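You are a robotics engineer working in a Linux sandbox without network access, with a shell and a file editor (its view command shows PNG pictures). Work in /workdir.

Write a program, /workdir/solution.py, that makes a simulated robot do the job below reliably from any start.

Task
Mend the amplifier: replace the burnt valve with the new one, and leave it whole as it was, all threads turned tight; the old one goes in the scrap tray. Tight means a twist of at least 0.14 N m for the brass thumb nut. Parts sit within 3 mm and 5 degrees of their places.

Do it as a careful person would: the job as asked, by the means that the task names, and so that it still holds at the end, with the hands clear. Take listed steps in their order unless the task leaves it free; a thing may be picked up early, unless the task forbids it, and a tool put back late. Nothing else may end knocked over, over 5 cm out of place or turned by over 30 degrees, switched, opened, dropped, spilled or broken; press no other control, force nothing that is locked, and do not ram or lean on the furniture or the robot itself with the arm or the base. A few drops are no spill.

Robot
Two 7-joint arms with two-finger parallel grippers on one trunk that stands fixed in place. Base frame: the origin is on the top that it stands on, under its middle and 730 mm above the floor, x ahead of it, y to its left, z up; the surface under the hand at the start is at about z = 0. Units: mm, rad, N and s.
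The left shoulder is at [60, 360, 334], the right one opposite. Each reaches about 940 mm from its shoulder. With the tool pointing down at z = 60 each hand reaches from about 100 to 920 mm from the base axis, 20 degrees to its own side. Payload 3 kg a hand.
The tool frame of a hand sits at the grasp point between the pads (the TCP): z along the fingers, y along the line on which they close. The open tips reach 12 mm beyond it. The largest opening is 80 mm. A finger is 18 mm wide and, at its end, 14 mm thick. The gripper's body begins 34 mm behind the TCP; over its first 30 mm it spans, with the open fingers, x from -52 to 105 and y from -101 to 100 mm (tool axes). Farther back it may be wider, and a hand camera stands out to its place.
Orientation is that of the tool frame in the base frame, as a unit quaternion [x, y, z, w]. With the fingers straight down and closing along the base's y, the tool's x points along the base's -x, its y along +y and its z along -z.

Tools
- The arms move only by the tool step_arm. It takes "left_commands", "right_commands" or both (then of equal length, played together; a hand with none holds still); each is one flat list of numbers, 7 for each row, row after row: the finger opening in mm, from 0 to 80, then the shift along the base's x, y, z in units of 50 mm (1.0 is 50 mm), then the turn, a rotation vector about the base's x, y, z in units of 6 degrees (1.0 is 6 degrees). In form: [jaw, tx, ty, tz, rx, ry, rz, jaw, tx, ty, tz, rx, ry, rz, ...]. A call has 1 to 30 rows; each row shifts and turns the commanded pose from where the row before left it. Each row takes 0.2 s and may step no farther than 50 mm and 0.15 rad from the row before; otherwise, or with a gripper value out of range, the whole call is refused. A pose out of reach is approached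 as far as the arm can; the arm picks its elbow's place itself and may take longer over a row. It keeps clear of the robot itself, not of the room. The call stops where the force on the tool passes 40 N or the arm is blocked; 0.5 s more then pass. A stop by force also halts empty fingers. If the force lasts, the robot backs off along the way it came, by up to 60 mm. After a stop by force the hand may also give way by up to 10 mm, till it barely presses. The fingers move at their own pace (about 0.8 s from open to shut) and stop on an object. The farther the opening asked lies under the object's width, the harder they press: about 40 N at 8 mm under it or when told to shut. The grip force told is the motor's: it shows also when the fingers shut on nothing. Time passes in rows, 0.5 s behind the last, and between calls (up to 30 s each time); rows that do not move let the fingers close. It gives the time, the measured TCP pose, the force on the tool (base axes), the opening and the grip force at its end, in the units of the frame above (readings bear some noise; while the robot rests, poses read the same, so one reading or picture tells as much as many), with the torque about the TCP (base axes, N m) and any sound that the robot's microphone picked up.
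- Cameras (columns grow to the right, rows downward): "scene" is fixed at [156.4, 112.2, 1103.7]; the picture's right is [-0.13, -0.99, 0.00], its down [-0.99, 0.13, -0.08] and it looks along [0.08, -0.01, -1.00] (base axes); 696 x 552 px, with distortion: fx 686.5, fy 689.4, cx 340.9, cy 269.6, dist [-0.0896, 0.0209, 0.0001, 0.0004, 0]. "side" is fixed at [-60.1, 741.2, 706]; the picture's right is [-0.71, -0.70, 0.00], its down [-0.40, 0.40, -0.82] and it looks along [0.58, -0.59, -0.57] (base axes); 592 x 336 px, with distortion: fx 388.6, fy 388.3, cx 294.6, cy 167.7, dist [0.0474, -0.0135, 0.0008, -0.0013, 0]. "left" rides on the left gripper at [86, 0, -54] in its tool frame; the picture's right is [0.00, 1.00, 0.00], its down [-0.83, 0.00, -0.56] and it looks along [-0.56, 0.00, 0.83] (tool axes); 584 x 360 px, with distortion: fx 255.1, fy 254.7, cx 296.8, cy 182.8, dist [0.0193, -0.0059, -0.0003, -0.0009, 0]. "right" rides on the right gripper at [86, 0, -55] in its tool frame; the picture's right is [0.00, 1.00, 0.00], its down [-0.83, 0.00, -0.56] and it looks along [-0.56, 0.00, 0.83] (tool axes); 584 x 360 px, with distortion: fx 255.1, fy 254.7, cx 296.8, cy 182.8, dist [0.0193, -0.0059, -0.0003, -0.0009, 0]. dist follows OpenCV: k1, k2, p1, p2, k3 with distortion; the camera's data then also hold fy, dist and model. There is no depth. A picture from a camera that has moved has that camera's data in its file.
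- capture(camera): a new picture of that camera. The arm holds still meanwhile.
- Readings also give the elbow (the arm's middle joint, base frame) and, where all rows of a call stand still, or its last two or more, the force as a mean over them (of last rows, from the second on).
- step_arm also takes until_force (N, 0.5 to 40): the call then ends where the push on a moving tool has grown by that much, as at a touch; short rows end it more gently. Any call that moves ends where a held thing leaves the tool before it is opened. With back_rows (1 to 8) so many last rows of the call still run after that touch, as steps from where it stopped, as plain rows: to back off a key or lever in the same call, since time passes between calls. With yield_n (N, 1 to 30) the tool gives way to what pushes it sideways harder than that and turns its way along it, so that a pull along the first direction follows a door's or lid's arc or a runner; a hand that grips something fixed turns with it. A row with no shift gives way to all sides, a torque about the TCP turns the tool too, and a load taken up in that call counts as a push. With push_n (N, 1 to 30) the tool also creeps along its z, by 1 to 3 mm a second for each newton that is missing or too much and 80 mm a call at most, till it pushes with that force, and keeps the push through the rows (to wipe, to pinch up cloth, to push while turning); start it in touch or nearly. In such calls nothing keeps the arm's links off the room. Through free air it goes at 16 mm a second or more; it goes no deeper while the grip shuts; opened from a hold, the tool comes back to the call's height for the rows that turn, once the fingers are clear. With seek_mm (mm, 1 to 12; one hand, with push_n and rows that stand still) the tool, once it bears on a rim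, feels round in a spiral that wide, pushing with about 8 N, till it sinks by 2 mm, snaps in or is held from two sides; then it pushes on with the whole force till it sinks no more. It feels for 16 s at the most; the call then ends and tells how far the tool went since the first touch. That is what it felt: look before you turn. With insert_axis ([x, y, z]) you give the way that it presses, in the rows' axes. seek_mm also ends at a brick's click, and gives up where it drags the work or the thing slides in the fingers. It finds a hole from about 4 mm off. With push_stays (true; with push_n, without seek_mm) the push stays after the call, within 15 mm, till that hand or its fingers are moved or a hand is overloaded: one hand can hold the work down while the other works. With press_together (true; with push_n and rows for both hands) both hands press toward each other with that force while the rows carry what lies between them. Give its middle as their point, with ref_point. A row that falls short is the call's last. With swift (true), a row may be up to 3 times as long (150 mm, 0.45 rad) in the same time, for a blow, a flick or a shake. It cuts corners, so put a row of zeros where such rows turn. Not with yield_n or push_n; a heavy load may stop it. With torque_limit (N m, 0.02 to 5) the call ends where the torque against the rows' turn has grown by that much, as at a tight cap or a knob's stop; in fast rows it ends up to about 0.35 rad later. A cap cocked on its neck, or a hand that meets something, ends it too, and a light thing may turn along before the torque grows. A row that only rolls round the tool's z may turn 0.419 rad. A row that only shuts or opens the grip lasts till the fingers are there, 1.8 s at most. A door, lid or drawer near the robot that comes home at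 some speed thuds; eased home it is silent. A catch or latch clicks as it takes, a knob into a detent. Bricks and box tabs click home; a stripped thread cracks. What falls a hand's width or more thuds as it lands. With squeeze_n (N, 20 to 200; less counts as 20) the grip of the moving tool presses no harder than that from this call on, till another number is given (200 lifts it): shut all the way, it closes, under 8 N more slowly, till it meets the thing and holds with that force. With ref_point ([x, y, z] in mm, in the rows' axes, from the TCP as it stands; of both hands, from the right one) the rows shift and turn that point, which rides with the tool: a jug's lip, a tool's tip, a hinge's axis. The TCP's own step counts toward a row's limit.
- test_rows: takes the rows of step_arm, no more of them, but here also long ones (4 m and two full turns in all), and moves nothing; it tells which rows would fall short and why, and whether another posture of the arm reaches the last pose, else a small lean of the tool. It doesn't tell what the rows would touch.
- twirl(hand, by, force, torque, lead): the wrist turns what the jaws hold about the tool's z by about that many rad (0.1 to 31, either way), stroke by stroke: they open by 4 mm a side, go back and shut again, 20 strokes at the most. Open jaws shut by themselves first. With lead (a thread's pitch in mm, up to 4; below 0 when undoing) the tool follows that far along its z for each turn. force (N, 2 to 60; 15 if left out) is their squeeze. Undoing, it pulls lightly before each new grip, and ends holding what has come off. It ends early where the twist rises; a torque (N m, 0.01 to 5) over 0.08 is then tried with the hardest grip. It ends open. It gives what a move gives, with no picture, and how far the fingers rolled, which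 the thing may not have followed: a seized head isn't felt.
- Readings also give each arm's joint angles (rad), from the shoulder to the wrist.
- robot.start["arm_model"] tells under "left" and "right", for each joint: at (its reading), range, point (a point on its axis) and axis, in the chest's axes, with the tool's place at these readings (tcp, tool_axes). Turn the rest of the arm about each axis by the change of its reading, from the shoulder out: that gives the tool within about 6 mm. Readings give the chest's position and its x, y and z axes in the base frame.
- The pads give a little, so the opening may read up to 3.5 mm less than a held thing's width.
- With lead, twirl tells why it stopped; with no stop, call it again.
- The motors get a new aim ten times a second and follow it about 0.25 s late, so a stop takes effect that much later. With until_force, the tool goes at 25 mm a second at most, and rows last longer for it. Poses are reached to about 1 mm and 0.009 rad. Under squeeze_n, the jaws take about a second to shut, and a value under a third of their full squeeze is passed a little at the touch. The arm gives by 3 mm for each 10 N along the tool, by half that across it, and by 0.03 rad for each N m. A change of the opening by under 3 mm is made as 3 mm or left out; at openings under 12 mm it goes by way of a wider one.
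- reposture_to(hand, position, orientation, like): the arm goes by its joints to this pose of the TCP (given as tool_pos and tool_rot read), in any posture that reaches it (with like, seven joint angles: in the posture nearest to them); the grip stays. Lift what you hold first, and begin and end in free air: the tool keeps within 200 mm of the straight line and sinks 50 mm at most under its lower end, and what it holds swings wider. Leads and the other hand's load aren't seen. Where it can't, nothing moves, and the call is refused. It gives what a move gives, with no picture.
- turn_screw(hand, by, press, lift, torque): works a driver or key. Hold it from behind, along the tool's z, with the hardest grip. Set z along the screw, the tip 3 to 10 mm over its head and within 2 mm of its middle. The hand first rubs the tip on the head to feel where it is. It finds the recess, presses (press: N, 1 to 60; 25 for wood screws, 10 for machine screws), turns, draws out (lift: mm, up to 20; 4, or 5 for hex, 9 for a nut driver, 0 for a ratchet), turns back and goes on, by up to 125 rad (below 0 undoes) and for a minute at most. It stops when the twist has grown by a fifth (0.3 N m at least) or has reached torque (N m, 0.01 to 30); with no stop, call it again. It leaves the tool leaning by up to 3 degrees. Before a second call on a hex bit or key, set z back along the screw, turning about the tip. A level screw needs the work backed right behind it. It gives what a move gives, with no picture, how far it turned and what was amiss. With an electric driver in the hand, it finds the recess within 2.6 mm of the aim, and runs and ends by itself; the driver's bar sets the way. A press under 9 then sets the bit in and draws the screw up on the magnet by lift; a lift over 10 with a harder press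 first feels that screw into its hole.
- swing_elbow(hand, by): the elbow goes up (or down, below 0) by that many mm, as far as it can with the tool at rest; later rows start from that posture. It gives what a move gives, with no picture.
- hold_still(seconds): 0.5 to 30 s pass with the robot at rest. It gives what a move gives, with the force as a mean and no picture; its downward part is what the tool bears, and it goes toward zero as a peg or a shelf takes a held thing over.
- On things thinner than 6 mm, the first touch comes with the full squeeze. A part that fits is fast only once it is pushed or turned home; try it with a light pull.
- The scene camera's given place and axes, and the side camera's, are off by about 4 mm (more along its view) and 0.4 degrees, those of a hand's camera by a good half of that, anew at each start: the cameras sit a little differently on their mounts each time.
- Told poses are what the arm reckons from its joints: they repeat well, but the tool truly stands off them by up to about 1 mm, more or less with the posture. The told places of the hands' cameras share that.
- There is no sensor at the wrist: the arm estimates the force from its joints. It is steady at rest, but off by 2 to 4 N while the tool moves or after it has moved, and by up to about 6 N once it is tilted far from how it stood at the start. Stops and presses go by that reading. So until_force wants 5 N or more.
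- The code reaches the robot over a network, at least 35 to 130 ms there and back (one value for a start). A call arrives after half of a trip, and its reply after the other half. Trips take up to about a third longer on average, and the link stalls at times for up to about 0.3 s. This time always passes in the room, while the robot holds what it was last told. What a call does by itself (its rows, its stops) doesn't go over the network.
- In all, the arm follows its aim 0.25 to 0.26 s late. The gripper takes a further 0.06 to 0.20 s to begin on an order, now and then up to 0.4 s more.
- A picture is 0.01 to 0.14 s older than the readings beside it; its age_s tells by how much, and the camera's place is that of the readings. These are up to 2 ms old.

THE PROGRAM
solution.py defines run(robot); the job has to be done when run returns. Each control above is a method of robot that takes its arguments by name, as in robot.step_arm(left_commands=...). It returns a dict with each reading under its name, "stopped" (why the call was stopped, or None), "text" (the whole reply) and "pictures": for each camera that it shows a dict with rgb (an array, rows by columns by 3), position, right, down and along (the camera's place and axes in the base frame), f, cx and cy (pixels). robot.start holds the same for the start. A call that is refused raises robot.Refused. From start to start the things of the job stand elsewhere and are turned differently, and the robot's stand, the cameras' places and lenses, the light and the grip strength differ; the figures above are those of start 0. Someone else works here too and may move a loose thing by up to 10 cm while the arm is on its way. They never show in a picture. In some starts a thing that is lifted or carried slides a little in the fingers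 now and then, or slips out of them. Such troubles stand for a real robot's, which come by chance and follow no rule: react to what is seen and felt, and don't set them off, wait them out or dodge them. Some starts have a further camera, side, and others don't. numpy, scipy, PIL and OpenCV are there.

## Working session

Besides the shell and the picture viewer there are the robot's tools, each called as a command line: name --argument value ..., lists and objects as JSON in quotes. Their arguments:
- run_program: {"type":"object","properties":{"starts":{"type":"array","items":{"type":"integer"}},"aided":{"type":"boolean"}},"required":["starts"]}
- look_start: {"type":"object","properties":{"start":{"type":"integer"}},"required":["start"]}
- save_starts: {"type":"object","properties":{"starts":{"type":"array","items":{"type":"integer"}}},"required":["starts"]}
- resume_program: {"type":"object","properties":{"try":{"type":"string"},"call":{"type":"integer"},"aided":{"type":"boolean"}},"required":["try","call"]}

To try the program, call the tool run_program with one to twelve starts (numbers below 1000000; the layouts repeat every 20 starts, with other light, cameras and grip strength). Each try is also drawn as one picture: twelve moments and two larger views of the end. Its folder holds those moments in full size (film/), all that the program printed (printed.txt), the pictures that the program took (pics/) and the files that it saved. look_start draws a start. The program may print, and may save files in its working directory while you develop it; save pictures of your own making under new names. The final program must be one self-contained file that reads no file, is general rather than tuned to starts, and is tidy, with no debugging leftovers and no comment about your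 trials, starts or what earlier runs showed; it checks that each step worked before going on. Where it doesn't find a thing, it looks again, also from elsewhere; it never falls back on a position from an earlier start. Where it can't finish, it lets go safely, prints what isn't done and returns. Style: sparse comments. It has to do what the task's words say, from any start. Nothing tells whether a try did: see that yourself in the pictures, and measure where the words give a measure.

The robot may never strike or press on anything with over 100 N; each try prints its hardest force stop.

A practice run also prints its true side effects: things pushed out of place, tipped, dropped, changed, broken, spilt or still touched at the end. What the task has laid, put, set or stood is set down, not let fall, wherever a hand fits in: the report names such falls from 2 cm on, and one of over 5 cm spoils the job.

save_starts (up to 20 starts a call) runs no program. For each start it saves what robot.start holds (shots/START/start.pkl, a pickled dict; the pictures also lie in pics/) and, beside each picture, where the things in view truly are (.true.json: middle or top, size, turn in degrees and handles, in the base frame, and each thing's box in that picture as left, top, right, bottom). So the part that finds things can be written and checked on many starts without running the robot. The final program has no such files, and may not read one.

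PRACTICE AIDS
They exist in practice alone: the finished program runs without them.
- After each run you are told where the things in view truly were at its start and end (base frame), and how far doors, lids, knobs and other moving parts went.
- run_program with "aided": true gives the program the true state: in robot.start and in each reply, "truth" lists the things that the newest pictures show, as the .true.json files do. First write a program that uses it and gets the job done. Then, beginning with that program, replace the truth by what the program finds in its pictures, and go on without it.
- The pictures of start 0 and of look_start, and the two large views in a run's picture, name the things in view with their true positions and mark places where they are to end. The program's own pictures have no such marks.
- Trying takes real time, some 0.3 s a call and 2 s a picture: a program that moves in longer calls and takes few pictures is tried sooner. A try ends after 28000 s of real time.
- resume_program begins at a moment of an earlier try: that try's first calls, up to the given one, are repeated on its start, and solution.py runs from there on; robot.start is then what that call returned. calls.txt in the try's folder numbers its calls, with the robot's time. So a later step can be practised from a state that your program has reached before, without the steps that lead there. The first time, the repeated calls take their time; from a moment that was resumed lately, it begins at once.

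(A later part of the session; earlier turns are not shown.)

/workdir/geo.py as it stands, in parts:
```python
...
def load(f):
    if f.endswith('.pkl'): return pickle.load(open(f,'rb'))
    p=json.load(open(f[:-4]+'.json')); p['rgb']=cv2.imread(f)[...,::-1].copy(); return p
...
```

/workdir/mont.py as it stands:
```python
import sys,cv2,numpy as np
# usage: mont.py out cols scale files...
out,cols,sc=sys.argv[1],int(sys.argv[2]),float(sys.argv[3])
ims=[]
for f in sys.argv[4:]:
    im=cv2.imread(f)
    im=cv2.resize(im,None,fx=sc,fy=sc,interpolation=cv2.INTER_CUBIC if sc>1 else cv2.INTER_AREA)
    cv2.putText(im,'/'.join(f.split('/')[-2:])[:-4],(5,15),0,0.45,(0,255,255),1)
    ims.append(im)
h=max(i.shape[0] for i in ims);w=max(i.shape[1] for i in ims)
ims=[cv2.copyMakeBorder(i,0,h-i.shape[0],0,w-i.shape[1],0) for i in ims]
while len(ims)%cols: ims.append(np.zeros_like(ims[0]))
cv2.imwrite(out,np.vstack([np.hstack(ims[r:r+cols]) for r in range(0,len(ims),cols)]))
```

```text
truly, at the end (base frame, mm): valve cage middle [352.0, 125.0, 117.0], turned -90.0 degrees; new valve middle [338.0, 370.0, 25.0], turned 54.0 degrees; output valve middle [352.0, 125.0, 93.0], turned -90.0 degrees; rectifier valve middle [352.0, 69.0, 90.0], turned -90.0 degrees; valve shield middle [352.0, 181.0, 98.0], turned -90.0 degrees; brass thumb nut middle [352.0, 249.0, 70.0], turned -90.0 degrees; brass thumb nut middle [352.0, 1.0, 70.0], turned -90.0 degrees; scrap tray top [439.0, -165.0, 14.0], turned -90.0 degrees; amplifier chassis middle [385.0, 125.0, 66.0], turned -90.0 degrees; blue job board middle [440.0, 125.0, 13.0], turned -90.0 degrees; leaflet middle [604.0, 125.0, 143.0], turned -90.0 degrees; scrap tray middle [439.0, -165.0, 24.0], turned -90.0 degrees
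start 0 [('new v', [338.0, 370.0, 25.0], 54.0, 92), ('scrap', [439.0, -165.0, 24.0], -90.0, 0), ('ampli', [385.0, 125.0, 66.0], -90.0, 0)] op 79.9 0.0
svL 2 [('new v', [338.0, 370.0, 25.0], 54.0, 92), ('scrap', [439.0, -165.0, 24.0], -90.0, 0), ('ampli', [385.0, 125.0, 66.0], -90.0, 0)] op 79.9 0.0
svR 3 [('new v', [338.0, 370.0, 25.0], 54.0, 92), ('scrap', [439.0, -165.0, 24.0], -90.0, 0), ('ampli', [385.0, 125.0, 66.0], -90.0, 0)] op 79.9 0.1
svL2 15 [('new v', [338.0, 370.0, 25.0], 54.0, 92), ('scrap', [439.0, -165.0, 24.0], -90.0, 0), ('ampli', [385.0, 125.0, 66.0], -90.0, 0)] op 79.9 0.1
v200 17 [('new v', [338.0, 370.0, 25.0], 54.0, 92), ('scrap', [439.0, -165.0, 24.0], -90.0, 0), ('ampli', [385.0, 125.0, 66.0], -90.0, 0)] op 79.9 0.0
above 23 [('new v', [338.0, 370.0, 25.0], 54.0, 92), ('scrap', [439.0, -165.0, 24.0], -90.0, 0), ('ampli', [385.0, 125.0, 66.0], -90.0, 0)] op 43.9 0.1
23.8 l move cmd [338.1 369.7 135.2] at [338.1 369.7 135.2] rerr 0.00 F [0.7, -1.6, 1.3] T [0.17, 0.01, -0.08] op 43.9 0.0 j [ 0.77 -0.63 -1.12  3.03 -0.99  0.69 -1.59] ['left hand out of reach, approached as far as the arm can: ro']
halt

start 50: the program ran to its end; ended at 62 s after 77 calls; force stops 0; side effects: none; picture: runs/026_start50/film.png
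truly, at the start (base frame, mm): valve cage middle [352.0, 75.0, 117.0], turned -90.0 degrees; new valve middle [373.0, 374.0, 25.0], turned -60.0 degrees; output valve middle [352.0, 75.0, 93.0], turned -90.0 degrees; rectifier valve middle [352.0, 19.0, 90.0], turned -90.0 degrees; valve shield middle [352.0, 131.0, 98.0], turned -90.0 degrees; brass thumb nut middle [352.0, 199.0, 70.0], turned -90.0 degrees; brass thumb nut middle [352.0, -49.0, 70.0], turned -90.0 degrees; scrap tray top [439.0, -215.0, 14.0], turned -90.0 degrees; scrap tray middle [439.0, -215.0, 24.0], turned -90.0 degrees; leaflet middle [604.0, 75.0, 143.0], turned -90.0 degrees; amplifier chassis middle [385.0, 75.0, 66.0], turned -90.0 degrees
truly, at the end (base frame, mm): valve cage middle [352.0, 75.0, 117.0], turned -90.0 degrees; new valve middle [374.0, 374.0, 25.0], turned -62.0 degrees; output valve middle [352.0, 75.0, 93.0], turned -90.0 degrees; rectifier valve middle [352.0, 19.0, 90.0], turned -90.0 degrees; valve shield middle [352.0, 131.0, 98.0], turned -90.0 degrees; brass thumb nut middle [352.0, 199.0, 70.0], turned -90.0 degrees; brass thumb nut middle [352.0, -49.0, 70.0], turned -90.0 degrees; scrap tray top [439.0, -215.0, 14.0], turned -90.0 degrees; amplifier chassis middle [385.0, 75.0, 66.0], turned -90.0 degrees; blue job board middle [440.0, 75.0, 13.0], turned -90.0 degrees; leaflet middle [604.0, 75.0, 143.0], turned -90.0 degrees; scrap tray middle [439.0, -215.0, 24.0], turned -90.0 degrees
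0
grip 25 [('new v', [374.0, 374.0, 25.0], -39.0, 92), ('scrap', [439.0, -215.0, 24.0], -90.0, 0), ('ampli', [385.0, 75.0, 66.0], -90.0, 0)] op 26.6 25.7
  rel [0, 0, 25] [(array([-4.2,  6.8, -5.4]), -38.0, 92)] 26.6 25.8
  rel [0, 0, 60] [(array([-4.1,  6.6, -5.9]), -38.0, 92)] 26.6 26.6
  rel [0, 0, 130] [(array([-4. ,  6.6, -5.2]), -38.0, 92)] 26.6 26.0
  rel [60, 60, 130] [(array([-4.2,  6.4, -5.6]), -39.0, 92)] 26.6 26.0
  rel [60, 120, 60] [(array([-4.4,  6. , -5.9]), -38.0, 92)] 26.6 26.8
  rel [0, 0, 40] [(array([-4.2,  6.4, -6.5]), -39.0, 92)] 26.6 26.0
  rel [0, 0, 6] [(array([-3.8,  7.1, -5.6]), -39.0, 92)] 26.6 26.4
37.0 l move cmd [377.   367.07  30.1 ] at [377.4 367.3  30.1] rerr 0.28 F [0.6, 0.8, 1.0] T [-0.12, -0.01, 0.05] op 26.6 26.2 j [ 0.04  0.24  0.02  2.92  0.3  -0.02 -1.29] ['stopped in row 2 (left hand): the force on the tool changed ']
down 39 [('new v', [373.0, 374.0, 25.0], -61.0, 92), ('scrap', [439.0, -215.0, 24.0], -90.0, 0), ('ampli', [385.0, 75.0, 66.0], -90.0, 0)] op 44.5 0.0
above 42 [('new v', [373.0, 374.0, 25.0], -61.0, 92), ('scrap', [439.0, -215.0, 24.0], -90.0, 0), ('ampli', [385.0, 75.0, 66.0], -90.0, 0)] op 44.5 0.2
near 44 [('new v', [373.0, 374.0, 25.0], -61.0, 92), ('scrap', [439.0, -215.0, 24.0], -90.0, 0), ('ampli', [385.0, 75.0, 66.0], -90.0, 0)] op 44.5 0.1
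at 45 [('new v', [373.0, 374.0, 25.0], -61.0, 92), ('scrap', [439.0, -215.0, 24.0], -90.0, 0), ('ampli', [385.0, 75.0, 66.0], -90.0, 0)] op 44.5 0.1
grip 47 [('new v', [373.0, 374.0, 25.0], -57.0, 92), ('scrap', [439.0, -215.0, 24.0], -90.0, 0), ('ampli', [385.0, 75.0, 66.0], -90.0, 0)] op 26.2 27.4
  rel [0, 0, 25] [(array([-3.3,  6.1, -5.9]), -56.0, 92)] 26.2 26.8
  rel [0, 0, 60] [(array([-3.7,  6.5, -5.3]), -56.0, 92)] 26.2 26.3
  rel [0, 0, 130] [(array([-3.6,  6.8, -5.2]), -56.0, 92)] 26.2 27.2
  rel [60, 60, 130] [(array([-3.5,  6.5, -5.6]), -57.0, 92)] 26.2 26.6
  rel [60, 120, 60] [(array([-3.7,  6.8, -6.1]), -57.0, 92)] 26.2 27.3
  rel [0, 0, 40] [(array([-3.9,  6.8, -6. ]), -55.0, 92)] 26.2 26.8
  rel [0, 0, 6] [(array([-4. ,  6.5, -5.7]), -55.0, 92)] 26.2 26.7
59.0 l move cmd [376.88 367.    30.2 ] at [377.5 367.1  30.2] rerr 0.12 F [-0.6, -0.1, 2.1] T [-0.06, -0.15, 0.01] op 26.2 27.1 j [ 0.28  0.26 -0.09  2.86  0.83  0.03 -1.7 ] ['stopped in row 2 (left hand): the force on the tool changed ']
down 62 [('new v', [374.0, 374.0, 25.0], -62.0, 92), ('scrap', [439.0, -215.0, 24.0], -90.0, 0), ('ampli', [385.0, 75.0, 66.0], -90.0, 0)] op 44.5 0.0

start 51: the program ran to its end; ended at 67 s after 77 calls; force stops 0; side effects: none; picture: runs/026_start51/film.png
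truly, at the start (base frame, mm): valve cage middle [352.0, 75.0, 117.0], turned -90.0 degrees; new valve middle [337.0, 367.0, 25.0], turned 105.0 degrees; output valve middle [352.0, 75.0, 93.0], turned -90.0 degrees; rectifier valve middle [352.0, 19.0, 90.0], turned -90.0 degrees; valve shield middle [352.0, 131.0, 98.0], turned -90.0 degrees; brass thumb nut middle [352.0, 199.0, 70.0], turned -90.0 degrees; brass thumb nut middle [352.0, -49.0, 70.0], turned -90.0 degrees; scrap tray top [439.0, -215.0, 14.0], turned -90.0 degrees; leaflet middle [604.0, 75.0, 143.0], turned -90.0 degrees; scrap tray middle [439.0, -215.0, 24.0], turned -90.0 degrees; amplifier chassis middle [385.0, 75.0, 66.0], turned -90.0 degrees
truly, at the end (base frame, mm): valve cage middle [352.0, 75.0, 117.0], turned -90.0 degrees; new valve middle [336.0, 368.0, 25.0], turned 104.0 degrees; output valve middle [352.0, 75.0, 93.0], turned -90.0 degrees; rectifier valve middle [352.0, 19.0, 90.0], turned -90.0 degrees; valve shield middle [352.0, 131.0, 98.0], turned -90.0 degrees; brass thumb nut middle [352.0, 199.0, 70.0], turned -90.0 degrees; brass thumb nut middle [352.0, -49.0, 70.0], turned -90.0 degrees; scrap tray top [439.0, -215.0, 14.0], turned -90.0 degrees; amplifier chassis middle [385.0, 75.0, 66.0], turned -90.0 degrees; blue job board middle [440.0, 75.0, 13.0], turned -90.0 degrees; scrap tray middle [439.0, -215.0, 24.0], turned -90.0 degrees; leaflet middle [604.0, 75.0, 143.0], turned -90.0 degrees
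0.0, 0)] op 43.6 0.1
grip 26 [('new v', [337.0, 367.0, 25.0], 98.0, 91), ('scrap', [439.0, -215.0, 24.0], -90.0, 0), ('ampli', [385.0, 75.0, 66.0], -90.0, 0)] op 26.4 27.1
  rel [0, 0, 25] [(array([ 2.3, -7.8, -4.7]), 98.0, 91)] 26.4 26.9
  rel [0, 0, 60] [(array([ 1.2, -7.7, -5.7]), 88.0, 91)] 26.4 27.6
  rel [0, 0, 130] [(array([ 1.6, -8.1, -5.7]), 88.0, 91)] 26.4 27.6
  rel [60, 60, 130] [(array([ 2.4, -8.4, -6. ]), 88.0, 91)] 26.4 26.7
  rel [60, 120, 60] [(array([ 1.8, -8.1, -5.4]), 90.0, 91)] 26.4 27.3
  rel [0, 0, 40] [(array([ 1.5, -8.7, -5.9]), 87.0, 91)] 26.4 27.2
  rel [0, 0, 6] [(array([ 2.7, -8.5, -5. ]), 95.0, 91)] 26.4 26.6
39.2 l move cmd [334.93 374.73  29.7 ] at [334.8 374.6  29.7] rerr 0.12 F [-0.5, 0.0, 0.1] T [0.05, 0.02, -0.12] op 26.4 27.4 j [-2.16 -0.33  2.48  2.87  1.51  0.2  -2.47] ['stopped in row 2 (left hand): the force on the tool changed ']
down 42 [('new v', [337.0, 367.0, 25.0], 104.0, 92), ('scrap', [439.0, -215.0, 24.0], -90.0, 0), ('ampli', [385.0, 75.0, 66.0], -90.0, 0)] op 44.4 0.1
above 46 [('new v', [337.0, 367.0, 25.0], 104.0, 92), ('scrap', [439.0, -215.0, 24.0], -90.0, 0), ('ampli', [385.0, 75.0, 66.0], -90.0, 0)] op 44.4 0.1
near 47 [('new v', [337.0, 367.0, 25.0], 104.0, 92), ('scrap', [439.0, -215.0, 24.0], -90.0, 0), ('ampli', [385.0, 75.0, 66.0], -90.0, 0)] op 44.4 0.1
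at 49 [('new v', [337.0, 367.0, 25.0], 104.0, 92), ('scrap', [439.0, -215.0, 24.0], -90.0, 0), ('ampli', [385.0, 75.0, 66.0], -90.0, 0)] op 44.4 0.0
grip 51 [('new v', [337.0, 367.0, 25.0], 98.0, 92), ('scrap', [439.0, -215.0, 24.0], -90.0, 0), ('ampli', [385.0, 75.0, 66.0], -90.0, 0)] op 26.4 27.9
  rel [0, 0, 25] [(array([ 1.7, -8.6, -5.7]), 98.0, 92)] 26.4 26.8
  rel [0, 0, 60] [(array([ 1.6, -8.3, -5.5]), 93.0, 92)] 26.4 27.4
  rel [0, 0, 130] [(array([ 2. , -8.2, -5.5]), 94.0, 92)] 26.4 27.8
  rel [60, 60, 130] [(array([ 1.4, -7.9, -5.4]), 94.0, 92)] 26.4 27.5
  rel [60, 120, 60] [(array([ 2.2, -8.1, -5.6]), 95.0, 92)] 26.4 28.0
  rel [0, 0, 40] [(array([ 1.7, -7.8, -6. ]), 94.0, 92)] 26.4 27.2
  rel [0, 0, 6] [(array([ 2. , -8.4, -5.8]), 93.0, 92)] 26.4 27.5
63.4 l move cmd [335.06 374.76  30.4 ] at [334.2 376.1  30.4] rerr 0.12 F [0.2, -0.9, 0.9] T [0.05, 0.17, 0.11] op 26.4 27.8 j [-2.11 -0.34  2.43  2.87  1.52  0.22 -2.49] ['stopped in row 2 (left hand): the force on the tool changed ']
down 67 [('new v', [336.0, 368.0, 25.0], 104.0, 92), ('scrap', [439.0, -215.0, 24.0], -90.0, 0), ('ampli', [385.0, 75.0, 66.0], -90.0, 0)] op 44.4 0.0

start 54: the program ran to its end; ended at 60 s after 77 calls; force stops 0; side effects: none; picture: runs/026_start54/film.png
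truly, at the start (base frame, mm): valve cage middle [352.0, 75.0, 117.0], turned -90.0 degrees; new valve middle [356.0, 353.0, 25.0], turned 150.0 degrees; output valve middle [352.0, 75.0, 93.0], turned -90.0 degrees; brass thumb nut middle [352.0, 199.0, 70.0], turned -90.0 degrees; brass thumb nut middle [352.0, -49.0, 70.0], turned -90.0 degrees; scrap tray top [439.0, -215.0, 14.0], turned -90.0 degrees; leaflet middle [604.0, 75.0, 143.0], turned -90.0 degrees; amplifier chassis middle [385.0, 75.0, 66.0], turned -90.0 degrees; scrap tray middle [439.0, -215.0, 24.0], turned -90.0 degrees; blue job board middle [440.0, 75.0, 13.0], turned -90.0 degrees
truly, at the end (base frame, mm): valve cage middle [352.0, 75.0, 117.0], turned -90.0 degrees; new valve middle [356.0, 354.0, 25.0], turned 149.0 degrees; output valve middle [352.0, 75.0, 93.0], turned -90.0 degrees; rectifier valve middle [352.0, 19.0, 90.0], turned -90.0 degrees; valve shield middle [352.0, 131.0, 98.0], turned -90.0 degrees; brass thumb nut middle [352.0, 199.0, 70.0], turned -90.0 degrees; brass thumb nut middle [352.0, -49.0, 70.0], turned -90.0 degrees; scrap tray top [439.0, -215.0, 14.0], turned -90.0 degrees; amplifier chassis middle [385.0, 75.0, 66.0], turned -90.0 degrees; blue job board middle [440.0, 75.0, 13.0], turned -90.0 degrees; scrap tray middle [439.0, -215.0, 24.0], turned -90.0 degrees; leaflet middle [604.0, 75.0, 143.0], turned -90.0 degrees
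0
grip 24 [('new v', [356.0, 353.0, 25.0], 154.0, 92), ('scrap', [439.0, -215.0, 24.0], -90.0, 0), ('ampli', [385.0, 75.0, 66.0], -90.0, 0)] op 26.6 24.6
  rel [0, 0, 25] [(array([ 6.6, -3.9, -5.5]), 155.0, 92)] 26.6 24.7
  rel [0, 0, 60] [(array([ 6.9, -4.1, -5.3]), 155.0, 92)] 26.6 24.9
  rel [0, 0, 130] [(array([ 6.3, -3.9, -5.8]), 155.0, 92)] 26.6 24.5
  rel [60, 60, 130] [(array([ 6.5, -4.4, -5.5]), 156.0, 92)] 26.6 24.5
  rel [60, 120, 60] [(array([ 6.4, -3.8, -5.4]), 157.0, 92)] 26.6 24.4
  rel [0, 0, 40] [(array([ 7.3, -3.4, -5.9]), 154.0, 92)] 26.6 24.1
  rel [0, 0, 6] [(array([ 7.1, -3.5, -5.6]), 155.0, 92)] 26.6 24.1
36.9 l move cmd [349.07 357.    30.3 ] at [349.1 357.2  30.3] rerr 0.16 F [-0.5, -1.2, 1.8] T [0.14, 0.08, -0.14] op 26.6 24.6 j [ 1.56  0.65 -1.1   2.84  1.62  0.57 -1.6 ] ['stopped in row 2 (left hand): the force on the tool changed ']
down 39 [('new v', [356.0, 353.0, 25.0], 150.0, 92), ('scrap', [439.0, -215.0, 24.0], -90.0, 0), ('ampli', [385.0, 75.0, 66.0], -90.0, 0)] op 44.4 0.0
above 41 [('new v', [356.0, 353.0, 25.0], 150.0, 92), ('scrap', [439.0, -215.0, 24.0], -90.0, 0), ('ampli', [385.0, 75.0, 66.0], -90.0, 0)] op 44.4 0.1
near 42 [('new v', [356.0, 353.0, 25.0], 150.0, 92), ('scrap', [439.0, -215.0, 24.0], -90.0, 0), ('ampli', [385.0, 75.0, 66.0], -90.0, 0)] op 44.4 0.0
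at 44 [('new v', [356.0, 353.0, 25.0], 150.0, 92), ('scrap', [439.0, -215.0, 24.0], -90.0, 0), ('ampli', [385.0, 75.0, 66.0], -90.0, 0)] op 44.4 0.0
grip 46 [('new v', [356.0, 354.0, 25.0], 156.0, 91), ('scrap', [439.0, -215.0, 24.0], -90.0, 0), ('ampli', [385.0, 75.0, 66.0], -90.0, 0)] op 26.6 24.2
  rel [0, 0, 25] [(array([ 6.8, -3.9, -4.9]), 157.0, 91)] 26.6 24.0
  rel [0, 0, 60] [(array([ 6.7, -3.9, -5. ]), 157.0, 91)] 26.6 24.9
  rel [0, 0, 130] [(array([ 6.3, -3.4, -5.3]), 156.0, 91)] 26.6 24.2
  rel [60, 60, 130] [(array([ 6.7, -4.1, -4.2]), 156.0, 91)] 26.6 23.7
  rel [60, 120, 60] [(array([ 6.7, -3.8, -4.6]), 157.0, 91)] 26.6 24.5
  rel [0, 0, 40] [(array([ 6.5, -4. , -4.5]), 143.0, 91)] 26.6 24.3
  rel [0, 0, 6] [(array([ 7.1, -4.1, -4.6]), 159.0, 91)] 26.6 24.0
57.1 l move cmd [349.07 357.    29.3 ] at [349.3 357.8  29.3] rerr 0.30 F [-1.4, 1.4, 0.9] T [-0.21, -0.41, 0.01] op 26.6 24.6 j [ 1.23  0.42 -0.84  2.84  1.52  0.31 -1.61] ['stopped in row 2 (left hand): the force on the tool changed ']
down 60 [('new v', [356.0, 354.0, 25.0], 149.0, 92), ('scrap', [439.0, -215.0, 24.0], -90.0, 0), ('ampli', [385.0, 75.0, 66.0], -90.0, 0)] op 43.4 0.1

start 57: the program ran to its end; ended at 59 s after 77 calls; force stops 0; side effects: none; picture: runs/026_start57/film.png
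truly, at the start (base frame, mm): valve cage middle [352.0, 125.0, 117.0], turned -90.0 degrees; new valve middle [410.0, 442.0, 25.0], turned 84.0 degrees; output valve middle [352.0, 125.0, 93.0], turned -90.0 degrees; rectifier valve middle [352.0, 69.0, 90.0], turned -90.0 degrees; valve shield middle [352.0, 181.0, 98.0], turned -90.0 degrees; brass thumb nut middle [352.0, 249.0, 70.0], turned -90.0 degrees; brass thumb nut middle [352.0, 1.0, 70.0], turned -90.0 degrees; scrap tray top [439.0, -165.0, 14.0], turned -90.0 degrees; leaflet middle [604.0, 125.0, 143.0], turned -90.0 degrees; amplifier chassis middle [385.0, 125.0, 66.0], turned -90.0 degrees; scrap tray middle [439.0, -165.0, 24.0], turned -90.0 degrees; blue job board middle [440.0, 125.0, 13.0], turned -90.0 degrees
truly, at the end (base frame, mm): valve cage middle [352.0, 125.0, 117.0], turned -90.0 degrees; new valve middle [408.0, 443.0, 25.0], turned 83.0 degrees; output valve middle [352.0, 125.0, 93.0], turned -90.0 degrees; rectifier valve middle [352.0, 69.0, 90.0], turned -90.0 degrees; valve shield middle [352.0, 181.0, 98.0], turned -90.0 degrees; brass thumb nut middle [352.0, 249.0, 70.0], turned -90.0 degrees; brass thumb nut middle [352.0, 1.0, 70.0], turned -90.0 degrees; scrap tray top [439.0, -165.0, 14.0], turned -90.0 degrees; amplifier chassis middle [385.0, 125.0, 66.0], turned -90.0 degrees; blue job board middle [440.0, 125.0, 13.0], turned -90.0 degrees; scrap tray middle [439.0, -165.0, 24.0], turned -90.0 degrees; leaflet middle [604.0, 125.0, 143.0], turned -90.0 degrees
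.1
grip 24 [('new v', [409.0, 442.0, 25.0], 86.0, 92), ('scrap', [439.0, -165.0, 24.0], -90.0, 0), ('ampli', [385.0, 125.0, 66.0], -90.0, 0)] op 26.4 29.8
  rel [0, 0, 25] [(array([-1.3, -8.2, -5. ]), 86.0, 92)] 26.4 29.8
  rel [0, 0, 60] [(array([-1.1, -8.1, -5. ]), 85.0, 92)] 26.4 29.9
  rel [0, 0, 130] [(array([-0.8, -8.3, -5.5]), 85.0, 92)] 26.4 30.4
  rel [60, 60, 130] [(array([-0.9, -8.6, -5.8]), 85.0, 92)] 26.4 30.0
  rel [60, 120, 60] [(array([-1.1, -8.2, -4.3]), -103.0, 90)] 26.4 28.8
  rel [0, 0, 40] [(array([-1.4, -8.4, -3.3]), -101.0, 90)] 26.4 28.8
  rel [0, 0, 6] [(array([-1.5, -7.7, -3.8]), -104.0, 90)] 26.4 29.6
35.2 l move cmd [410.84 449.96  28.6 ] at [410.7 450.7  28.6] rerr 0.14 F [-2.4, 2.1, 0.5] T [-0.21, -0.17, 0.15] op 26.4 29.6 j [-0.04  0.29 -0.11  2.78  0.44  0.08 -2.25] ['stopped in row 2 (left hand): the force on the tool changed ']
down 37 [('new v', [409.0, 443.0, 25.0], 83.0, 92), ('scrap', [439.0, -165.0, 24.0], -90.0, 0), ('ampli', [385.0, 125.0, 66.0], -90.0, 0)] op 44.4 0.0
above 41 [('new v', [409.0, 443.0, 25.0], 83.0, 92), ('scrap', [439.0, -165.0, 24.0], -90.0, 0), ('ampli', [385.0, 125.0, 66.0], -90.0, 0)] op 44.4 0.1
near 42 [('new v', [409.0, 443.0, 25.0], 83.0, 92), ('scrap', [439.0, -165.0, 24.0], -90.0, 0), ('ampli', [385.0, 125.0, 66.0], -90.0, 0)] op 44.4 0.1
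at 44 [('new v', [409.0, 443.0, 25.0], 83.0, 92), ('scrap', [439.0, -165.0, 24.0], -90.0, 0), ('ampli', [385.0, 125.0, 66.0], -90.0, 0)] op 44.4 0.1
grip 45 [('new v', [408.0, 443.0, 25.0], 123.0, 92), ('scrap', [439.0, -165.0, 24.0], -90.0, 0), ('ampli', [385.0, 125.0, 66.0], -90.0, 0)] op 26.4 30.2
  rel [0, 0, 25] [(array([-1. , -8.5, -6. ]), 123.0, 92)] 26.4 29.9
  rel [0, 0, 60] [(array([-2.1, -8.1, -5.5]), 123.0, 92)] 26.4 29.5
  rel [0, 0, 130] [(array([-0.9, -7.6, -5.8]), 127.0, 91)] 26.4 30.3
  rel [60, 60, 130] [(array([-1.7, -8.2, -6.2]), 128.0, 91)] 26.4 30.3
  rel [60, 120, 60] [(array([-1.3, -8.1, -6.5]), 129.0, 91)] 26.4 30.3
  rel [0, 0, 40] [(array([-1.8, -8.2, -6.4]), 128.0, 91)] 26.4 29.9
  rel [0, 0, 6] [(array([-2.4, -8.5, -5.9]), 127.0, 91)] 26.4 29.9
56.5 l move cmd [409.97 450.94  30.6 ] at [409.  451.9  30.6] rerr 0.16 F [-1.7, 1.1, 1.3] T [-0.17, -0.08, 0.2] op 26.4 29.9 j [ 0.14  0.3  -0.24  2.76  0.66  0.11 -2.44] ['stopped in row 2 (left hand): the force on the tool changed ']
down 59 [('new v', [408.0, 443.0, 25.0], 83.0, 92), ('scrap', [439.0, -165.0, 24.0], -90.0, 0), ('ampli', [385.0, 125.0, 66.0], -90.0, 0)] op 44.4 0.1

start 58: the program ran to its end; ended at 61 s after 77 calls; force stops 0; side effects: none; picture: runs/026_start58/film.png
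truly, at the start (base frame, mm): valve cage middle [352.0, 125.0, 117.0], turned -90.0 degrees; new valve middle [376.0, 413.0, 25.0], turned -143.0 degrees; output valve middle [352.0, 125.0, 93.0], turned -90.0 degrees; rectifier valve middle [352.0, 69.0, 90.0], turned -90.0 degrees; valve shield middle [352.0, 181.0, 98.0], turned -90.0 degrees; brass thumb nut middle [352.0, 249.0, 70.0], turned -90.0 degrees; brass thumb nut middle [352.0, 1.0, 70.0], turned -90.0 degrees; scrap tray top [439.0, -165.0, 14.0], turned -90.0 degrees; amplifier chassis middle [385.0, 125.0, 66.0], turned -90.0 degrees; leaflet middle [604.0, 125.0, 143.0], turned -90.0 degrees; blue job board middle [440.0, 125.0, 13.0], turned -90.0 degrees; scrap tray middle [439.0, -165.0, 24.0], turned -90.0 degrees
truly, at the end (base frame, mm): valve cage middle [352.0, 125.0, 117.0], turned -90.0 degrees; new valve middle [376.0, 415.0, 25.0], turned -144.0 degrees; output valve middle [352.0, 125.0, 93.0], turned -90.0 degrees; rectifier valve middle [352.0, 69.0, 90.0], turned -90.0 degrees; valve shield middle [352.0, 181.0, 98.0], turned -90.0 degrees; brass thumb nut middle [352.0, 249.0, 70.0], turned -90.0 degrees; brass thumb nut middle [352.0, 1.0, 70.0], turned -90.0 degrees; scrap tray top [439.0, -165.0, 14.0], turned -90.0 degrees; amplifier chassis middle [385.0, 125.0, 66.0], turned -90.0 degrees; blue job board middle [440.0, 125.0, 13.0], turned -90.0 degrees; scrap tray middle [439.0, -165.0, 24.0], turned -90.0 degrees; leaflet middle [604.0, 125.0, 143.0], turned -90.0 degrees
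376.0, 413.0, 25.0], -133.0, 92), ('scrap', [439.0, -165.0, 24.0], -90.0, 0), ('ampli', [385.0, 125.0, 66.0], -90.0, 0)] op 26.5 26.3
  rel [0, 0, 25] [(array([ 6.1,  5.5, -5.3]), -133.0, 92)] 26.5 26.1
  rel [0, 0, 60] [(array([ 6.8,  5.2, -6. ]), -133.0, 92)] 26.5 25.8
  rel [0, 0, 130] [(array([ 6.7,  5.7, -6. ]), -133.0, 92)] 26.5 26.1
  rel [60, 60, 130] [(array([ 6.3,  5.2, -5.8]), -132.0, 92)] 26.5 26.2
  rel [60, 120, 60] [(array([ 6.1,  5.3, -5.5]), -133.0, 92)] 26.5 25.7
  rel [0, 0, 40] [(array([ 7.1,  5.3, -5.5]), -133.0, 92)] 26.5 25.2
  rel [0, 0, 6] [(array([ 6.9,  5.1, -5.9]), -134.0, 92)] 26.5 25.4
36.7 l move cmd [369.61 408.19  29.9 ] at [369.8 408.4  29.9] rerr 0.16 F [-1.9, 0.0, 5.4] T [-0.17, -0.1, 0.05] op 26.5 26.3 j [-0.13  0.23  0.03  2.93  0.23 -0.02  0.32] ['stopped in row 2 (left hand): the force on the tool changed ']
down 39 [('new v', [376.0, 414.0, 25.0], -143.0, 92), ('scrap', [439.0, -165.0, 24.0], -90.0, 0), ('ampli', [385.0, 125.0, 66.0], -90.0, 0)] op 44.5 0.1
above 41 [('new v', [376.0, 414.0, 25.0], -143.0, 92), ('scrap', [439.0, -165.0, 24.0], -90.0, 0), ('ampli', [385.0, 125.0, 66.0], -90.0, 0)] op 44.5 0.0
near 42 [('new v', [376.0, 414.0, 25.0], -143.0, 92), ('scrap', [439.0, -165.0, 24.0], -90.0, 0), ('ampli', [385.0, 125.0, 66.0], -90.0, 0)] op 44.5 0.1
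at 44 [('new v', [376.0, 414.0, 25.0], -143.0, 92), ('scrap', [439.0, -165.0, 24.0], -90.0, 0), ('ampli', [385.0, 125.0, 66.0], -90.0, 0)] op 44.5 0.1
grip 46 [('new v', [376.0, 415.0, 25.0], 177.0, 92), ('scrap', [439.0, -165.0, 24.0], -90.0, 0), ('ampli', [385.0, 125.0, 66.0], -90.0, 0)] op 26.5 25.9
  rel [0, 0, 25] [(array([ 5.8,  5.1, -5.2]), 177.0, 92)] 26.5 26.0
  rel [0, 0, 60] [(array([ 6.6,  5.4, -5.4]), 177.0, 92)] 26.5 26.0
  rel [0, 0, 130] [(array([ 6.1,  4.7, -5.4]), 176.0, 92)] 26.5 26.1
  rel [60, 60, 130] [(array([ 5.7,  5. , -5.4]), 177.0, 92)] 26.5 27.1
  rel [60, 120, 60] [(array([ 5.8,  5. , -5. ]), -177.0, 92)] 26.5 26.4
  rel [0, 0, 40] [(array([ 6.5,  5. , -5.8]), -179.0, 92)] 26.5 26.1
  rel [0, 0, 6] [(array([ 5.8,  5. , -4.7]), -178.0, 92)] 26.5 26.2
58.5 l move cmd [369.61 409.19  30.  ] at [369.6 410.3  30. ] rerr 0.12 F [-0.3, -0.6, 2.2] T [-0.06, 0.02, 0.11] op 26.5 26.5 j [ 0.03  0.24 -0.01  2.9   0.68  0.   -0.01] ['stopped in row 2 (left hand): the force on the tool changed ']
down 61 [('new v', [376.0, 415.0, 25.0], -144.0, 92), ('scrap', [439.0, -165.0, 24.0], -90.0, 0), ('ampli', [385.0, 125.0, 66.0], -90.0, 0)] op 44.5 0.0
```

```bash
cd /workdir; python mont.py v/m.png 3 0.8 runs/026_start{29,30,31,34,37,38}/sv[LR].png
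```

```text
(no output)
```

View /workdir/v/m.png

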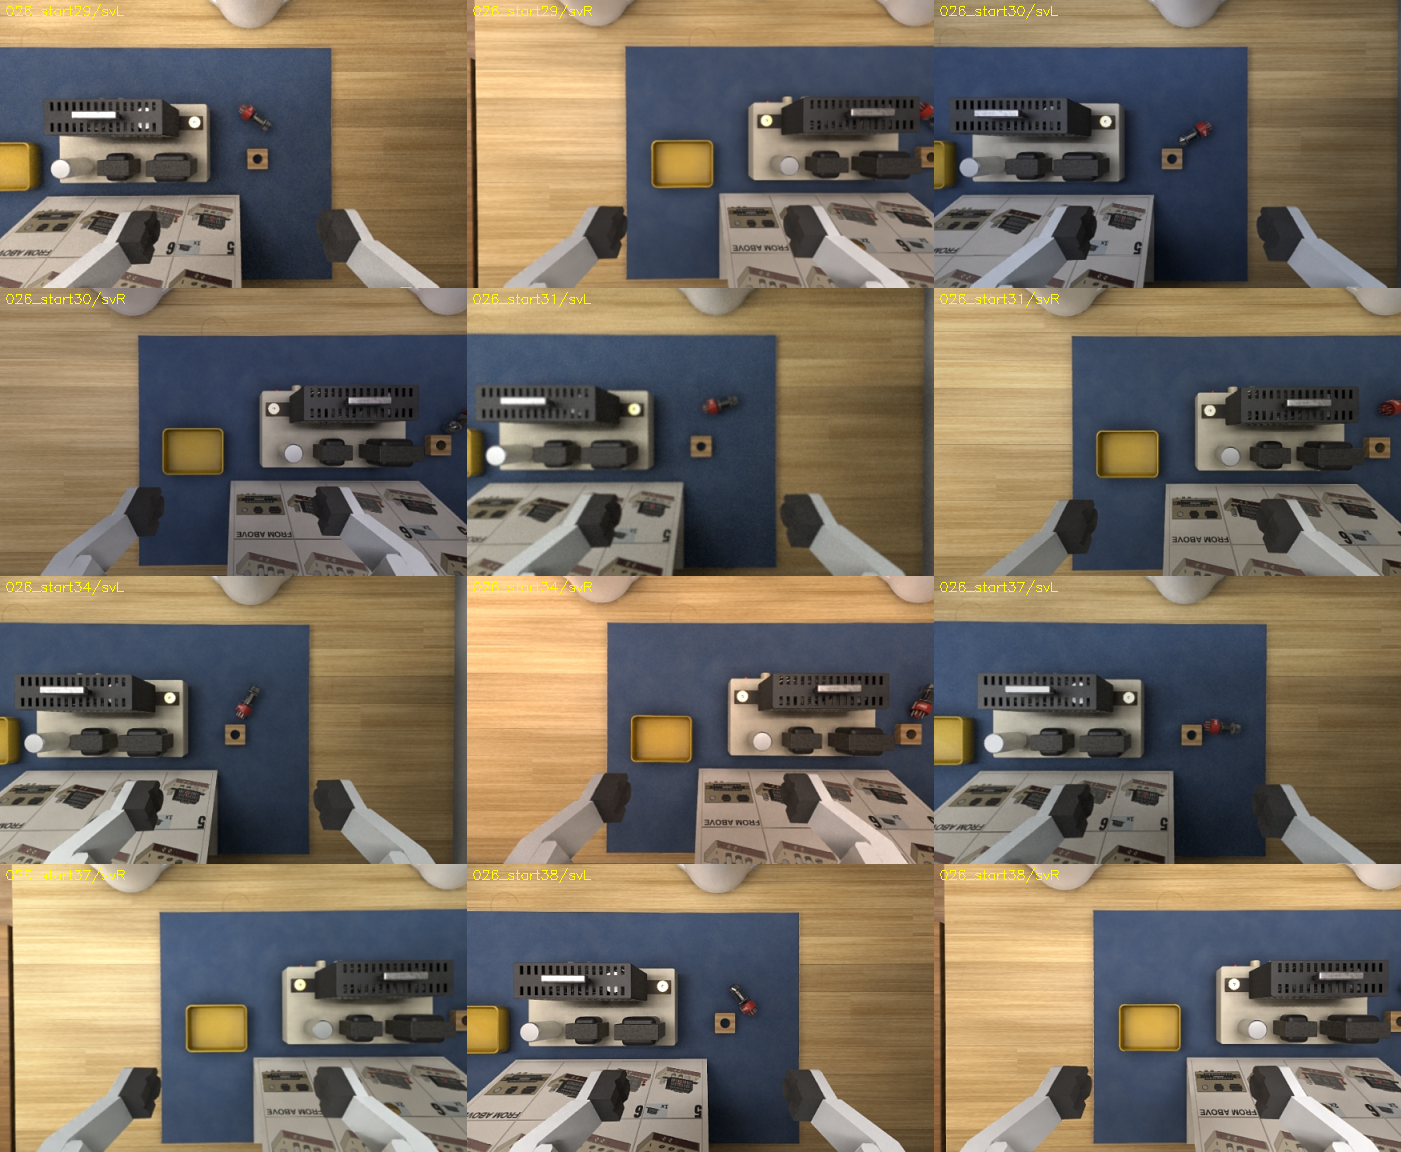

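```bash
cd /workdir; python - <<'EOF'
import cv2,numpy as np
rows=[]
for s,names in ((29,['fL80','fR80']),(31,['fL80','fR80']),(34,['fL50','fL0'])):
    for n in names:
        im=cv2.imread(f'runs/026_start{s}/{n}.png')[245:360,60:530]
        rows.append(cv2.resize(im,None,fx=3,fy=3,interpolation=cv2.INTER_CUBIC)[:230])
cv2.imwrite('v/m.png',np.vstack(rows))
EOF
python - <<'EOF'
import pickle,numpy as np,glob
np.set_printoptions(precision=3,suppress=True,linewidth=200)
for f in sorted(glob.glob('/workdir/runs/026_start*/f[LR]80.pkl'))[:8]:
    p=pickle.load(open(f,'rb')); R=p['R']
    print(f[-14:],p['rgb'].shape,[p[k] for k in ('f','fy','cx','cy')],p['dist'],(np.array(p['position'])-p['tcp'])@R,np.array(p['along'])@R,np.array(p['right'])@R)
print([k for k in p])
EOF
```

```text
art29/fL80.pkl (360, 584, 3) [255.1, 254.7, 296.8, 182.8] [ 0.019 -0.006 -0.    -0.001  0.   ] [ 85.625  -0.468 -53.752] [-0.562  0.     0.827] [0.002 1.    0.001]
art29/fR80.pkl (360, 584, 3) [255.1, 254.7, 296.8, 182.8] [ 0.019 -0.006 -0.    -0.001  0.   ] [ 86.857   0.089 -54.348] [-0.562 -0.002  0.827] [-0.001  1.     0.002]
art30/fL80.pkl (360, 584, 3) [255.1, 254.7, 296.8, 182.8] [ 0.019 -0.006 -0.    -0.001  0.   ] [ 85.189  -0.47  -54.139] [-0.562  0.004  0.827] [ 0.002  1.    -0.003]
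art30/fR80.pkl (360, 584, 3) [255.1, 254.7, 296.8, 182.8] [ 0.019 -0.006 -0.    -0.001  0.   ] [ 86.221  -1.6   -55.133] [-0.563  0.002  0.826] [ 0.003  1.    -0.001]
art31/fL80.pkl (360, 584, 3) [255.1, 254.7, 296.8, 182.8] [ 0.019 -0.006 -0.    -0.001  0.   ] [ 85.493   0.188 -53.694] [-0.561  0.     0.828] [-0.001  1.    -0.001]
art31/fR80.pkl (360, 584, 3) [255.1, 254.7, 296.8, 182.8] [ 0.019 -0.006 -0.    -0.001  0.   ] [ 85.836   1.112 -55.276] [-0.561 -0.001  0.828] [-0.002  1.     0.001]
art34/fL80.pkl (360, 584, 3) [255.1, 254.7, 296.8, 182.8] [ 0.019 -0.006 -0.    -0.001  0.   ] [ 84.994  -0.485 -53.941] [-0.563 -0.     0.826] [-0.001  1.     0.   ]
art34/fR80.pkl (360, 584, 3) [255.1, 254.7, 296.8, 182.8] [ 0.019 -0.006 -0.    -0.001  0.   ] [ 86.077  -0.69  -54.774] [-0.563 -0.     0.826] [-0.001  1.    -0.001]
['position', 'right', 'down', 'along', 'f', 'cx', 'cy', 'fy', 'dist', 'model', 'age_s', 'rgb', 'tcp', 'R', 'truth']
```

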